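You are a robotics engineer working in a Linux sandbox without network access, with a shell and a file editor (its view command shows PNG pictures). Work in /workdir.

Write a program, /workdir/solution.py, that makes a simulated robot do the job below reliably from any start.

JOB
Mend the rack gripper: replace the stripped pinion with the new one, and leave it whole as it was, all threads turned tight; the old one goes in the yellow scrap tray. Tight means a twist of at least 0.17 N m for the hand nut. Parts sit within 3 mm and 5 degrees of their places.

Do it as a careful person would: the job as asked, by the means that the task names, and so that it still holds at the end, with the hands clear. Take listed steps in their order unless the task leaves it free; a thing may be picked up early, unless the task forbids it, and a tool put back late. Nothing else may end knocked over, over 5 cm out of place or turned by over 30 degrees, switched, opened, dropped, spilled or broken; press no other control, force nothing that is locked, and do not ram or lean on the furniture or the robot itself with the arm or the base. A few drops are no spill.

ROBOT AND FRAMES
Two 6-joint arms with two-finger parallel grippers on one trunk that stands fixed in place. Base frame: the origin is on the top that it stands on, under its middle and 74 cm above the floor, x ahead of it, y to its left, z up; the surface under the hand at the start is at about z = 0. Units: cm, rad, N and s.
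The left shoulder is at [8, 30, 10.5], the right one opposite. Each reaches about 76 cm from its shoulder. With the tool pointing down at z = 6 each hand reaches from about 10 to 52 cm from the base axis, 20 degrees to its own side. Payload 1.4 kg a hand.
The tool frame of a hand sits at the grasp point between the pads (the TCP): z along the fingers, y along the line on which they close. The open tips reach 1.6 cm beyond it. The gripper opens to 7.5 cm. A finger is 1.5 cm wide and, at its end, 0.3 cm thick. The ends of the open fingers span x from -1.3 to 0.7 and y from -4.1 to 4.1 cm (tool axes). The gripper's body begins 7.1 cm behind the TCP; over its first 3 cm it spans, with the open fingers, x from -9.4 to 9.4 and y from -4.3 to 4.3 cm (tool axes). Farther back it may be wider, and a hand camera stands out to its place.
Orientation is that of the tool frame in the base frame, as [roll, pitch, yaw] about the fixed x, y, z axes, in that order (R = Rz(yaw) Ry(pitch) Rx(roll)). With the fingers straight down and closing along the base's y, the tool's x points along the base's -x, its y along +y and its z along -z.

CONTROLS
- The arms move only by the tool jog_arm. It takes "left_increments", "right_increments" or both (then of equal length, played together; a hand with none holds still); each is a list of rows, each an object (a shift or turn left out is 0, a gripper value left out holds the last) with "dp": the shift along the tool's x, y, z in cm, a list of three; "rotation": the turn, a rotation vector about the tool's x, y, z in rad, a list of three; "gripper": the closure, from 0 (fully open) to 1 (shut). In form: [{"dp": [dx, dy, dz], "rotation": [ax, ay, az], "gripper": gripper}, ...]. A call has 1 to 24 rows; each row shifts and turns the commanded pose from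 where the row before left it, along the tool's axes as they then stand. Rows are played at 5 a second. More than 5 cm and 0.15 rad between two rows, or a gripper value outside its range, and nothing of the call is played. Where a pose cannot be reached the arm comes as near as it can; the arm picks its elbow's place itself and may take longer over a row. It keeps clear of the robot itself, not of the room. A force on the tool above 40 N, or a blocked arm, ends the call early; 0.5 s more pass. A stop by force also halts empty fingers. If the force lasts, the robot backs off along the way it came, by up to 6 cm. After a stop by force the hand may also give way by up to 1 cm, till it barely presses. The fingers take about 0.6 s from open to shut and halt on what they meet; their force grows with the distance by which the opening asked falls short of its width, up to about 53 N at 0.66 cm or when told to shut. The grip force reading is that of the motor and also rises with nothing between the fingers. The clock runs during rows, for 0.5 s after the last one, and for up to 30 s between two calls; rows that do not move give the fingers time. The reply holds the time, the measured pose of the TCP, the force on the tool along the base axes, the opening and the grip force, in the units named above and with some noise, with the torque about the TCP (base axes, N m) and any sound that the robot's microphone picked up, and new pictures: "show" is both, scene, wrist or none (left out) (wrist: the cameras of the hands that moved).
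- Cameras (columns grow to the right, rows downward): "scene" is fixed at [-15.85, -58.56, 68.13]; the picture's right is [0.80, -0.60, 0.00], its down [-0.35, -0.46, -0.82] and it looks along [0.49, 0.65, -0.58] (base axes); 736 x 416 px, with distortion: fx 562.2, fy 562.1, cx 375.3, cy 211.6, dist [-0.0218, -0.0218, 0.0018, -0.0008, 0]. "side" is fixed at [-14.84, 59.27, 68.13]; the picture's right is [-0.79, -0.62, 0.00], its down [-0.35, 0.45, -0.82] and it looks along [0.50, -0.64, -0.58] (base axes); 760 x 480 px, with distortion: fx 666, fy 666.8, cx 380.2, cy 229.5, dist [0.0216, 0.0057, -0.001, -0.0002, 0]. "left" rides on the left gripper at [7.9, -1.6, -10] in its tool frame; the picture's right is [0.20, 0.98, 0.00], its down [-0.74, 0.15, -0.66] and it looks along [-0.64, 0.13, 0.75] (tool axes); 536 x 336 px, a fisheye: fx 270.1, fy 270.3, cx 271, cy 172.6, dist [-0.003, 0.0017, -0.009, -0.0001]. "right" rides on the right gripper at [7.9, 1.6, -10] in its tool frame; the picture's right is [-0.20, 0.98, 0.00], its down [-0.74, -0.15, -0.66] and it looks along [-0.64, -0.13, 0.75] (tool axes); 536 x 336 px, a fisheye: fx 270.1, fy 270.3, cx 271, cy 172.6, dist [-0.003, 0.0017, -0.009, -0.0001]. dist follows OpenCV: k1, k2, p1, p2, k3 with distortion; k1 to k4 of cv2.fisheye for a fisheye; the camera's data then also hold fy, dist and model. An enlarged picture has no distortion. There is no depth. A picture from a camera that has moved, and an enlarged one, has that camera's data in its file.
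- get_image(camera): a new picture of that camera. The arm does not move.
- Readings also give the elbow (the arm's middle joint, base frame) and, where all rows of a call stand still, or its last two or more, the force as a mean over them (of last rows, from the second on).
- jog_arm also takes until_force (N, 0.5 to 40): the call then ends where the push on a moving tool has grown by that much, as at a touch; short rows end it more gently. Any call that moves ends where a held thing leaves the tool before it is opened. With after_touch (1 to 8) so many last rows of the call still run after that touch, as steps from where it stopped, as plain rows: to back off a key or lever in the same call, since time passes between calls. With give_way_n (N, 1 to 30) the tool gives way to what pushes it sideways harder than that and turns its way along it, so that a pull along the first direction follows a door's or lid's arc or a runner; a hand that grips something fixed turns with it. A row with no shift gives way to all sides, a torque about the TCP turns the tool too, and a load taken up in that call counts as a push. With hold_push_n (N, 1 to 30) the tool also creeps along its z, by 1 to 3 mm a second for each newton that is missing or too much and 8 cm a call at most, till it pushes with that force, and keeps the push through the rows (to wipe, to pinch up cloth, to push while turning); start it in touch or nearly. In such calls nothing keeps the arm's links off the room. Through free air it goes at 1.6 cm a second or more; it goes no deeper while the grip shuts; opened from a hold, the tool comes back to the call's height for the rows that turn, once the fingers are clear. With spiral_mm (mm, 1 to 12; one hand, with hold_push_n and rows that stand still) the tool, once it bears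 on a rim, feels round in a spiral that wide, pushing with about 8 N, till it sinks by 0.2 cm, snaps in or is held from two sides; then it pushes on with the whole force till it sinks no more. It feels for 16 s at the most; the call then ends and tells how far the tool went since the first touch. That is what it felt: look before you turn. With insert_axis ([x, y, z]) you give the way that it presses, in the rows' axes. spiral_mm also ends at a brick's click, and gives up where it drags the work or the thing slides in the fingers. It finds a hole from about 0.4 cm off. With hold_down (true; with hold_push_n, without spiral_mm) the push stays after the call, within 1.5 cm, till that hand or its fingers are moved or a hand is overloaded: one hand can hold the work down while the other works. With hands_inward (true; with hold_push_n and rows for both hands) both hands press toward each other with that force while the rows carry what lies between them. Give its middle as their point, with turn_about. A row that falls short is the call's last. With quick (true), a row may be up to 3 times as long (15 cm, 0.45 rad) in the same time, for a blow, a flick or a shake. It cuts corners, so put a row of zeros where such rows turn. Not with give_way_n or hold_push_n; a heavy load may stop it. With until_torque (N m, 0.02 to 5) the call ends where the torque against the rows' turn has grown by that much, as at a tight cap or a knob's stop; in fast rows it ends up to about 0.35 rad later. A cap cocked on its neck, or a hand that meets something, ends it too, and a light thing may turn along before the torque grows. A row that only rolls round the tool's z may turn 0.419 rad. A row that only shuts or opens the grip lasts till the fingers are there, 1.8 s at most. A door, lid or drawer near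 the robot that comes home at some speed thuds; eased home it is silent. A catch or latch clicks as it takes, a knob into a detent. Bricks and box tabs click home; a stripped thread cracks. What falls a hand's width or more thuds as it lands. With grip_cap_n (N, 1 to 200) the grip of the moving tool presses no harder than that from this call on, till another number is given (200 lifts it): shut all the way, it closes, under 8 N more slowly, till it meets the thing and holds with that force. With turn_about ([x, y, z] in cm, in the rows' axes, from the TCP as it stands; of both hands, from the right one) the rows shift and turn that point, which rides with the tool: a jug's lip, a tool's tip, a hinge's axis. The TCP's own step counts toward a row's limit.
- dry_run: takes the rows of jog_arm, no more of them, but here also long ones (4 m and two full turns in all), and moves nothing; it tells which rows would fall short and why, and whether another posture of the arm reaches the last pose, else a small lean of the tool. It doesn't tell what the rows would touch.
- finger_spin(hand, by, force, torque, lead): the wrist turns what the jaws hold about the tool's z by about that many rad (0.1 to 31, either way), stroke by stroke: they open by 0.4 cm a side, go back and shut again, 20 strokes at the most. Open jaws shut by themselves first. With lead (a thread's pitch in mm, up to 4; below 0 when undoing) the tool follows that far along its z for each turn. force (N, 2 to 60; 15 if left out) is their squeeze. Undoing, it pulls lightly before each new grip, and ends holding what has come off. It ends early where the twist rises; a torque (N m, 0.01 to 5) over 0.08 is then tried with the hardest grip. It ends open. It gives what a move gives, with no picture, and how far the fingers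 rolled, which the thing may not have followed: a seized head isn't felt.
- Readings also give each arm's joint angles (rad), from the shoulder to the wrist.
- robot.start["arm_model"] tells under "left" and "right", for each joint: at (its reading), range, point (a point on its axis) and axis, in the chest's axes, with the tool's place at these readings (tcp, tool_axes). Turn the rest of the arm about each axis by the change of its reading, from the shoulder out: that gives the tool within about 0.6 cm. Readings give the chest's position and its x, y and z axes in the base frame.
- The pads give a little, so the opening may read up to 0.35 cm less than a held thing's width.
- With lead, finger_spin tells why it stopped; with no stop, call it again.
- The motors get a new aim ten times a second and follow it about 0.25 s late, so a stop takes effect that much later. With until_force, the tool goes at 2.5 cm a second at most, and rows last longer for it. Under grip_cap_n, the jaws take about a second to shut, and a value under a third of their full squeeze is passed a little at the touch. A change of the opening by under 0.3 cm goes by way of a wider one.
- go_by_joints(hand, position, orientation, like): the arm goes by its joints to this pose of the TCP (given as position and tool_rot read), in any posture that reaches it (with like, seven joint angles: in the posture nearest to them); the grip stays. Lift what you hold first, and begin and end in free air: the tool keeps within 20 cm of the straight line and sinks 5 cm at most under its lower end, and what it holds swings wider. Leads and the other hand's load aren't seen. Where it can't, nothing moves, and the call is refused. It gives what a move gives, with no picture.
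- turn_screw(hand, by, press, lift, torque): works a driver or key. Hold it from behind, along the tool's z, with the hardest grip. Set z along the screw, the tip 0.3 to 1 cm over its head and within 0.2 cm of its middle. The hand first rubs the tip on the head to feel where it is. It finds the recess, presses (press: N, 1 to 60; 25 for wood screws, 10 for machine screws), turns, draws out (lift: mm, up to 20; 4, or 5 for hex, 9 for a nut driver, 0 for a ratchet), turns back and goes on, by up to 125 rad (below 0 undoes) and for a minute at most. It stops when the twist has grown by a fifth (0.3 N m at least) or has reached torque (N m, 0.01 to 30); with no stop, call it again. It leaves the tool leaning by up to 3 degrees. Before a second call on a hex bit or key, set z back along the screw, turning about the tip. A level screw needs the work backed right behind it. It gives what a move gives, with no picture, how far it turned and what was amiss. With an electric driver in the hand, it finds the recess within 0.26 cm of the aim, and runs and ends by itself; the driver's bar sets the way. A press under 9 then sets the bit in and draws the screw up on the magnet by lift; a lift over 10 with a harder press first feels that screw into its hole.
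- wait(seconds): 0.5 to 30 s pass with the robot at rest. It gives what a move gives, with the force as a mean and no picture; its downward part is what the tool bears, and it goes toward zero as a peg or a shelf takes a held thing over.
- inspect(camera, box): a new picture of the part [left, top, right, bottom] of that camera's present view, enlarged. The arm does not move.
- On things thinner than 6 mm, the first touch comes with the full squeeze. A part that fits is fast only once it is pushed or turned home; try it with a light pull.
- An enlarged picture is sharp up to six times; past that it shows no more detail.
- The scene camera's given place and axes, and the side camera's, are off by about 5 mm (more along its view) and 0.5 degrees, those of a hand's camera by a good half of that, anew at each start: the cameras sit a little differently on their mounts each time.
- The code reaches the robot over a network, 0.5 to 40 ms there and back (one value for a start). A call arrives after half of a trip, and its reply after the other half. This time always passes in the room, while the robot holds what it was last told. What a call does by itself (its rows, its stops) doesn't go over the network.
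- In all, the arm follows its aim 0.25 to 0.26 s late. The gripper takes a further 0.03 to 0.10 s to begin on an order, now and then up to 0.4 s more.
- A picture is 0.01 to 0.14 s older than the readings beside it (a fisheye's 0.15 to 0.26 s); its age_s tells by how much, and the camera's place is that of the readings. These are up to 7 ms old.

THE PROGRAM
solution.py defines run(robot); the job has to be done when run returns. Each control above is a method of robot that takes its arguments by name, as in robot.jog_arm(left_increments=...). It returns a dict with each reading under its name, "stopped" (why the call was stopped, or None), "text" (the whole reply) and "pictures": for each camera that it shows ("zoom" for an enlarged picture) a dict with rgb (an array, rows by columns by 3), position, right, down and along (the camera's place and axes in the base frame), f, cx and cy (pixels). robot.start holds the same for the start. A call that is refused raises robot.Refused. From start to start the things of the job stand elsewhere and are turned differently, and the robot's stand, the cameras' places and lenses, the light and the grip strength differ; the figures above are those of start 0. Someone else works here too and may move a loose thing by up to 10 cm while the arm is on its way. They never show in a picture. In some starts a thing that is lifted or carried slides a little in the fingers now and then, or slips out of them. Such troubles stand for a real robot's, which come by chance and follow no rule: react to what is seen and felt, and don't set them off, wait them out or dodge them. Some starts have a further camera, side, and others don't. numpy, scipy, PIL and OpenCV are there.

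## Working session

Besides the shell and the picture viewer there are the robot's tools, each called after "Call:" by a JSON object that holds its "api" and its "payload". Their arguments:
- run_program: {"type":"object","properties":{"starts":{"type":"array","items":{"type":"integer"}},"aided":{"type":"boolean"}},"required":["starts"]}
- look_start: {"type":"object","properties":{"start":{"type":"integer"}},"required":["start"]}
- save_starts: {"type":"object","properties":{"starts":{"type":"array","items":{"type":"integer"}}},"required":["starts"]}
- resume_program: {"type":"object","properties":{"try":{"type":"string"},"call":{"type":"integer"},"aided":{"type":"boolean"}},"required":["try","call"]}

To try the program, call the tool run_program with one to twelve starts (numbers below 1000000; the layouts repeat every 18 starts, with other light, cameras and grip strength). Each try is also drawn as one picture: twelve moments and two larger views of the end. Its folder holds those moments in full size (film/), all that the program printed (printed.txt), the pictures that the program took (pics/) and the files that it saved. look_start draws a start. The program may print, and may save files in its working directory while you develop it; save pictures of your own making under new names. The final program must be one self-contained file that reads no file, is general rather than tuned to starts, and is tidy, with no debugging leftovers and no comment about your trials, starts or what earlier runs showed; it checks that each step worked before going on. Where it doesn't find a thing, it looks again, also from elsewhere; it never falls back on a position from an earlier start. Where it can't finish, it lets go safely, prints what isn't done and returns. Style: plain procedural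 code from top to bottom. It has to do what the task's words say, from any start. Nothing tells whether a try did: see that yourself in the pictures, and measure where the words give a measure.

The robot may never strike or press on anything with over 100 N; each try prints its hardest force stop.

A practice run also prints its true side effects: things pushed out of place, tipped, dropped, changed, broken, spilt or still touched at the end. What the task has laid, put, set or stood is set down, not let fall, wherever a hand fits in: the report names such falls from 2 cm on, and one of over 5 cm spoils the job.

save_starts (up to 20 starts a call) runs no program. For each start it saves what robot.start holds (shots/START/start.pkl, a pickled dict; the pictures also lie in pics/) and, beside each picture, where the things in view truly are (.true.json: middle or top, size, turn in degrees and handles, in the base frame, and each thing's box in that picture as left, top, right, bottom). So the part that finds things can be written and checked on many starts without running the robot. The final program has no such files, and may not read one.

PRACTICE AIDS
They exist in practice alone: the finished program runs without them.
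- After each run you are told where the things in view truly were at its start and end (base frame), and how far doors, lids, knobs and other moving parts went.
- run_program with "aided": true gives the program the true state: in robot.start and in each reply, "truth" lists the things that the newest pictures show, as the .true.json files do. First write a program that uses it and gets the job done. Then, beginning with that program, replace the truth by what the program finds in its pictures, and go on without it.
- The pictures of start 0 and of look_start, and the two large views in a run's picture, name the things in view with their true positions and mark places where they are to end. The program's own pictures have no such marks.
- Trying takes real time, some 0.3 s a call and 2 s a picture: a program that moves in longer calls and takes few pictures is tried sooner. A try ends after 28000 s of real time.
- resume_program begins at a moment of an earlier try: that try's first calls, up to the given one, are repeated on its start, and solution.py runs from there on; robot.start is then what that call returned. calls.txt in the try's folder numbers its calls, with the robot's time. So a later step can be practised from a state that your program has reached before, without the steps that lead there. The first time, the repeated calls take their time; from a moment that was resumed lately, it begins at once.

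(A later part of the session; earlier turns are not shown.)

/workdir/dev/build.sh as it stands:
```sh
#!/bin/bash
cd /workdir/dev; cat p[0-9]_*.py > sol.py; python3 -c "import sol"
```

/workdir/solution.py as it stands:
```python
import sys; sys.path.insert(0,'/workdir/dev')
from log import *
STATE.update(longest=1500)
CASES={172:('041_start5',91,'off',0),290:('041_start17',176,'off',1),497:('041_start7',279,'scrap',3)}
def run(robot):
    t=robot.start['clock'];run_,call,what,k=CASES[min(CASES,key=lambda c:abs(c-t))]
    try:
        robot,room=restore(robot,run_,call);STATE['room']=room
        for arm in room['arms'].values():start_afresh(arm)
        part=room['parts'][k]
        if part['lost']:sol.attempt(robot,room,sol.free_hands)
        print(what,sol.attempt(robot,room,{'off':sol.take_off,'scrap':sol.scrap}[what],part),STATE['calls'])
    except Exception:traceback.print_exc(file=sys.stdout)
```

```bash
cd /workdir; cp dev/old/v27/sol.py solution.py; grep -v "best_fit\|RACKS" runs/045_start7/log.txt | sed 's/| new.*//' | cut -c1-235 | head -120
```

```text
280   498 THING leaflet [48.1, 12.3, 13.3] y-90 t0
280   498 THING scrap tray [31.3, -25.7, 1.5] y-109 t0
280   498 THING parts bin [62.0, -47.0, 6.3] y-94 t0
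280   498 THING housing [29.0, 5.0, 3.6] y-90 t0
280   498 ===== free_hands  real 1
283   498   sight scene stripped pinion False q0.20 c1.00 [13.6  4.   0. ] y-0.0 t0.0 true [13.0, 3.6, 1.2] y80 t124
284   498   sight side stripped pinion False q0.14 c1.00 [13.6  3.2  0. ] y-0.0 t0.0 true [13.0, 3.6, 1.2] y80 t124
285   503     travel left [23.69  6.27 15.5 ] y-53.3 t180.0 err [-0.19  0.15 -0.05 -0.13  0.22  0.29]
288   504   sight left stripped pinion False q0.22 c1.00 [13.2  3.6  0. ] y-0.0 t0.0 true [13.0, 3.6, 1.2] y80 t124
289   504   bearings q0.78 [ 0.04 -0.13 -0.06  0.39 -0.38  0.5 ] err [-0.19  0.14 -0.05 -0.13  0.22  0.29]
290   504     noted False [30.92  5.52  2.82] y3.8 t11.1 off place [ 1.79  0.32 -1.28]
290   504   sight left stripped pinion False q0.21 c1.00 [29.13  5.21  4.1 ] y0.9 t0.0 true [13.0, 3.6, 1.2] y80 t124
291   504   search left stripped pinion [13.6  3.6  1. ] True q0.56 [14.11  3.67  1.8 ] y-8.6 t124.3 False true [13.0, 3.6, 1.2] y80 t124 10s
293   504   tray spot 5.4 [ 31.86 -25.2    0.4 ] y-0.0 t0.0
293   504   tray spot -0.4 [21.8 -0.2  0.4] y-0.0 t0.0
293   504 pick_up right stripped pinion 0.4 False
294   520     travel left [24.99 31.49 15.  ] y-0.0 t180.0 err [ 0.12 -0.05  0.15 -0.38 -0.6  -0.12]
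295   525     travel right [23.56 -3.26 15.5 ] y56.7 t169.8 err [-0.29 -0.07 -0.36 -0.18  0.63  0.19]
296   525 calibrated right q0.79 [29.13  5.21  0.  ] y0.9 t0.0 [29.0, 5.0, 3.6] y-90 t0 [ 4.   11.18 -0.79  9.22 21.39  6.31]
298   532     arrive right [13.74  3.64  6.89] y3.9 t169.3 err [ 0.08 -0.04  0.09  0.18 -0.51 -0.03]
299   532   sight right stripped pinion True q0.59 c1.00 [13.99  3.81  2.  ] y-9.0 t123.5 true [13.0, 3.6, 1.2] y80 t124
300   541     arrive right [13.4   3.77  5.62] y3.7 t168.5 err [ 0.09  0.05  0.16  0.02  0.04 -0.18]
301   541   sight right stripped pinion True q0.53 c1.00 [13.96  3.8   2.03] y-8.8 t123.4 true [13.0, 3.6, 1.2] y80 t124
302   548     glide right [12.63  3.71  2.05] y3.7 t168.4 err [-0.11  0.07  0.01  0.26  0.01  0.16] F[0.6, 1.1, 1.0] Mz-0.01 o2.81 g0.1
304   550     glide right [12.63  3.71  2.85] y3.7 t168.4 err [-0.21 -0.22 -0.4  -0.67  0.45  0.18] F[0.7, 0.0, -1.4] Mz0.06 o2.46 g57.7
304   550 !!!!! the right hand cannot bring the stripped pinion to its place | nuts [19.5, 5.0, 0.7] y-73 t0; [19.5, 10.1, 0.7] y-125 t0 | cover [6.0, 12.2, 0.4] y-89 t0 | old [12.4, 3.3, 1.7] y62 t122 
304   550 ===== trouble real 105
305   553     glide right [12.63  3.71 13.  ] y3.7 t168.4 err [-0.09 -0.14 -0.4  -0.49  0.24  0.32] F[0.4, 0.3, -1.3] Mz0.04 o2.46 g58.1
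305   553 spot stripped pinion [19.2 -0.4  0. ] y0.9 t0.0
306   559     travel right [19.35 -0.56  4.85] y133.5 t143.9 err [ 0.04  0.13  0.34  0.6  -0.26 -0.08]
307   559   hold False q0.39 [0. 0. 0. 0. 0. 0.] [18.47  0.55  4.69] y129.5 t99.3 true [19.9, -1.2, 4.4] y-146 t98
308   561     glide right [19.35 -0.56  4.25] y133.5 t143.9 err [ 0.04  0.05  0.07 -0.16 -0.04  0.14] F[0.2, 0.3, 0.6] Mz-0.03 o2.46 g57.6
309   562     glide right [19.35 -0.56  3.75] y133.5 t143.9 err [ 0.01  0.07  0.05 -0.16 -0.04  0.25] F[-0.4, -0.7, 1.5] Mz0.02 o2.46 g57.9
310   563     glide right [19.35 -0.56  3.25] y133.5 t143.9 err [-0.    0.06  0.09 -0.16 -0.04  0.25] F[-0.5, 0.2, 0.4] Mz0.0 o2.46 g57.7
311   564     glide right [19.35 -0.56  2.75] y133.5 t143.9 err [ 0.02  0.04  0.05 -0.16 -0.04  0.25] F[0.1, 0.8, 0.7] Mz0.01 o2.46 g58.2
312   566     glide right [19.35 -0.56  2.25] y133.5 t143.9 err [ 0.02 -0.04  0.05 -0.28 -0.08  0.22] F[-0.9, 0.7, 1.7] Mz-0.04 o2.46 g58.3
313   567     glide right [19.35 -0.56  1.75] y133.5 t143.9 err [-0.   -0.04  0.54 -0.28 -0.08  0.22] F[-0.2, 0.5, 3.1] Mz-0.03 o2.46 g58.4
314   568     glide right [19.35 -0.56  2.24] y133.5 t143.9 err [ 0.02 -0.04  0.11 -0.28 -0.08  0.22] F[-0.1, -1.2, -0.3] Mz0.03 o2.46 g57.5
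316   571     glide right [19.35 -0.56  5.82] y133.5 t143.9 err [ 0.06 -0.14 -0.27 -0.82 -0.01  0.33] F[0.0, -0.6, -2.5] Mz0.04 o3.06 g0.0
317   571   sight right stripped pinion False q0.23 c1.00 [18.46  0.37  1.84] y130.0 t98.7 true [20.5, -2.2, 1.2] y-177 t122
320   571   sight side stripped pinion False q0.17 c1.00 [20.8 -2.4  0. ] y-0.0 t0.0 true [20.5, -2.2, 1.2] y-177 t122
322   580     travel right [ 24.99 -31.51  15.  ] y-0.0 t180.0 err [-0.03  0.11  0.05 -0.26 -0.3  -0.23]
324   586     travel left [16.9   4.06 15.5 ] y-67.2 t180.0 err [-0.08  0.07 -0.22  0.26  0.79  0.59]
326   586   sight left stripped pinion False q0.23 c1.00 [20.4 -2.   0. ] y-0.0 t0.0 true [20.5, -2.2, 1.2] y-177 t122
327   586   search left stripped pinion [20.4 -2.   1. ] False q0.44 [18.46  0.37  1.84] y130.0 t98.7 False true [20.5, -2.2, 1.2] y-177 t122 9s
328   586     noted False [26.98 -2.21  6.05] y59.0 t92.0 off place [-2.15 -7.41  1.95]
328   586   search left stripped pinion [30.4 -2.8  1. ] False q0.02 [18.46  0.37  1.84] y130.0 t98.7 False true [20.5, -2.2, 1.2] y-177 t122 10s
329   586     noted False [26.49  3.4   7.52] y132.5 t111.5 off place [-2.64 -1.8   3.42]
329   586   search left stripped pinion [30.  2.  1.] False q0.03 [18.46  0.37  1.84] y130.0 t98.7 False true [20.5, -2.2, 1.2] y-177 t122 8s
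330   605     travel left [26.14 10.35 15.5 ] y-97.2 t173.7 err [ 0.27 -0.11  0.31 -0.61 -0.79 -0.28]
332   605   sight left stripped pinion False q0.21 c0.13 [20.4 -2.   0. ] y-0.0 t0.0 true [20.5, -2.2, 1.2] y-177 t122
333   605   sight left stripped pinion False q0.26 c0.13 [ 28.4 -26.4   0. ] y-0.0 t0.0 true [20.5, -2.2, 1.2] y-177 t122
334   605   search left stripped pinion [20.4 -2.   1. ] True q0.49 [20.19 -1.53  1.72] y-86.2 t122.2 False true [20.5, -2.2, 1.2] y-177 t122 10s
336   605   tray spot 5.6 [ 31.76 -25.6    0.4 ] y-0.0 t0.0
336   605   tray spot 0.8 [ 32.6 -32.2   0.4] y-0.0 t0.0
336   605 pick_up right stripped pinion 0.4 False
337   621     travel left [24.99 31.49 15.  ] y-0.0 t180.0 err [ 0.12 -0.02  0.16  0.37 -0.4  -0.18]
340   630     arrive right [21.49 -5.39  5.6 ] y-51.9 t146.7 err [ 0.05 -0.09  0.13  0.12  0.24  0.52]
341   630   sight right stripped pinion True q0.56 c0.99 [19.74 -1.52  1.62] y-86.7 t121.9 true [20.5, -2.2, 1.2] y-177 t122
342   639     arrive right [20.5  -4.29  4.63] y-53.4 t153.0 err [-0.03 -0.02 -0.   -0.05  0.21  0.  ]
343   639   sight right stripped pinion True q0.50 c0.97 [19.76 -1.46  1.76] y-86.8 t122.1 true [20.5, -2.2, 1.2] y-177 t122
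344   645     glide right [20.86 -2.92  2.1 ] y-53.5 t152.9 err [ 0.03 -0.1   0.06 -0.18 -0.07 -0.34] F[-0.1, -3.9, 5.3] Mz0.02 o2.76 g0.4
346   648     glide right [20.86 -2.92  2.9 ] y-53.5 t152.9 err [-0.07 -0.15 -0.1  -0.3  -0.19 -0.11] F[-0.5, 0.0, -0.6] Mz0.02 o1.45 g42.7
347   653     travel right [ 31.83 -26.86  10.57] y-64.2 t143.9 err [-0.16 -0.04  0.02  0.02  0.15 -0.02]
348   653   tray spot 5.1 [ 31.6 -29.4   0.4] y-0.0 t0.0
349   656     travel right [ 31.53 -29.26   6.17] y-64.2 t143.9 err [ 0.1   0.01  0.18 -0.09 -0.27 -0.19]
350   656   hold True q0.52 [ 0.29 -0.01  0.13  3.6   0.15 -1.93] [ 31.17 -28.28   4.42] y-51.8 t72.1 true [31.8, -29.0, 4.8] y-143 t73
351   658     glide right [ 31.53 -29.26   5.57] y-64.2 t143.9 err [ 0.05  0.   -0.01 -0.13 -0.18 -0.14] F[-0.4, 0.7, 0.8] Mz-0.04 o1.43 g41.2
352   659     glide right [ 31.53 -29.26   5.07] y-64.2 t143.9 err [ 0.06 -0.01  0.03 -0.13 -0.18 -0.14] F[0.2, 0.0, 1.0] Mz0.0 o1.43 g40.6
353   660     glide right [ 31.53 -29.26   4.57] y-64.2 t143.9 err [ 0.1  -0.01  0.06 -0.11 -0.23 -0.22] F[0.3, 0.0, 0.9] Mz-0.01 o1.43 g41.0
354   661     glide right [ 31.53 -29.26   4.07] y-64.2 t143.9 err [ 0.07 -0.05 -0.15 -0.13  0.24  0.22] F[-0.2, 0.2, 0.6] Mz-0.01 o1.43 g41.3
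355   662     glide right [ 31.53 -29.26   3.57] y-64.2 t143.9 err [ 0.17 -0.1   0.2  -0.16  0.18  0.42] F[-0.5, 0.6, 5.8] Mz-0.03 o1.43 g40.9
356   664     glide right [ 31.53 -29.26   3.07] y-64.2 t143.9 err [ 0.24 -0.09  0.68 -0.24  0.09  0.56] F[-1.6, 0.2, 7.7] Mz0.0 o1.43 g40.9
357   665     glide right [ 31.53 -29.26   3.7 ] y-64.2 t143.9 err [ 0.26 -0.09  0.13 -0.16 -0.07  0.58] F[2.1, 0.0, -1.3] Mz0.03 o1.43 g40.8
359   667     glide right [ 31.53 -29.26   6.1 ] y-64.2 t143.9 err [ 0.01 -0.11 -0.13 -0.13  0.25  0.33] F[0.9, 0.4, -0.8] Mz0.0 o2.83 g0.1
360   667   sight right stripped pinion False q0.19 c0.97 [ 31.3  -28.39   1.89] y-51.1 t72.1 true [31.9, -30.4, 1.6] y148 t124
360   667 !!!!! the stripped pinion is not seen in the tray | nuts [19.7, 5.2, 0.7] y-72 t0; [19.5, 10.1, 0.7] y-125 t0 | cover [6.0, 12.2, 0.4] y-89 t0 | old [31.9, -30.4, 1.6] y148 t124 
360   667 ===== trouble real 287
362   671     glide right [ 31.53 -29.26  13.  ] y-64.2 t143.9 err [-0.07 -0.18 -0.21 -0.1   0.47  0.25] F[0.0, -0.7, 0.4] Mz-0.01 o3.61 g0.1
365   671   sight scene stripped pinion False q0.22 c0.97 [ 33.6 -29.6   0. ] y-0.0 t0.0 true [31.9, -30.4, 1.6] y148 t124
366   671   sight side stripped pinion False q0.23 c0.97 [ 32.8 -31.2   0. ] y-0.0 t0.0 true [31.9, -30.4, 1.6] y148 t124
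367   676     travel right [ 27.31 -28.64  15.5 ] y3.7 t180.0 err [-0.06  0.02 -0.2   0.18  0.17  0.01]
370   678   sight right stripped pinion False q0.19 c0.97 [ 32.4 -30.8   0. ] y-0.0 t0.0 true [31.9, -30.4, 1.6] y148 t124
371   678   search right stripped pinion [ 32.  -30.8   1. ] True q0.54 [ 31.96 -29.83   2.14] y109.1 t122.1 False true [31.9, -30.4, 1.6] y148 t124 8s
373   678   tray spot 5.6 [ 31.94 -25.2    0.4 ] y-0.0 t0.0
373   678   tray spot 2.6 [ 28.3 -28.8   0.4] y-0.0 t0.0
374   686     travel right [ 27.96 -29.86  15.5 ] y0.4 t180.0 err [-0.    0.17 -0.   -0.04  0.04  0.36]
375   686   in tray True
375   686 ===== scrap stripped pinion real 320
```

View /workdir/runs/045_start7/film.png

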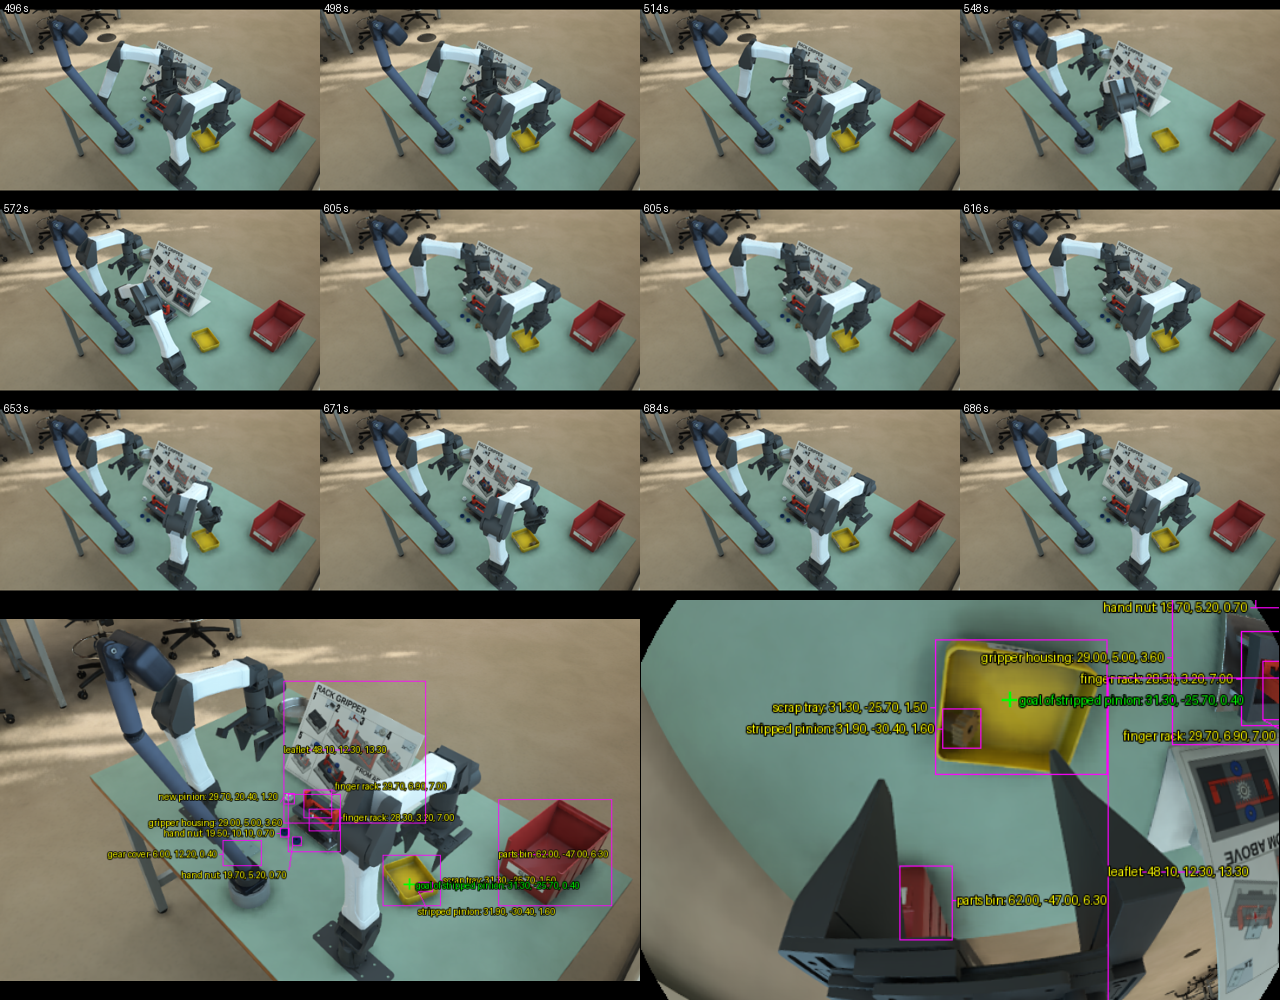

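```bash
cd /workdir; bash dev/build.sh; mkdir -p dev/old/v28; cp dev/p[0-9]_*.py dev/sol.py dev/old/v28/; cp dev/sol.py solution.py; python -m pyflakes solution.py 2>&1 | head; python -c "import ast;ast.parse(open('solution.py').read())"; awk 'length>120' solution.py; grep -n "open(\|import \|truth\|pickle" solution.py; diff dev/old/v27/sol.py solution.py | grep -c '^>'
```

```text
python3.13: No module named pyflakes
6:from contextlib import suppress
7:from itertools import chain, islice, product
9:import cv2
10:import numpy as np
11:from scipy.ndimage import gaussian_filter1d, maximum_filter1d
12:from scipy.optimize import least_squares
13:from scipy.spatial import ConvexHull
14:from scipy.spatial.transform import Rotation
30
```

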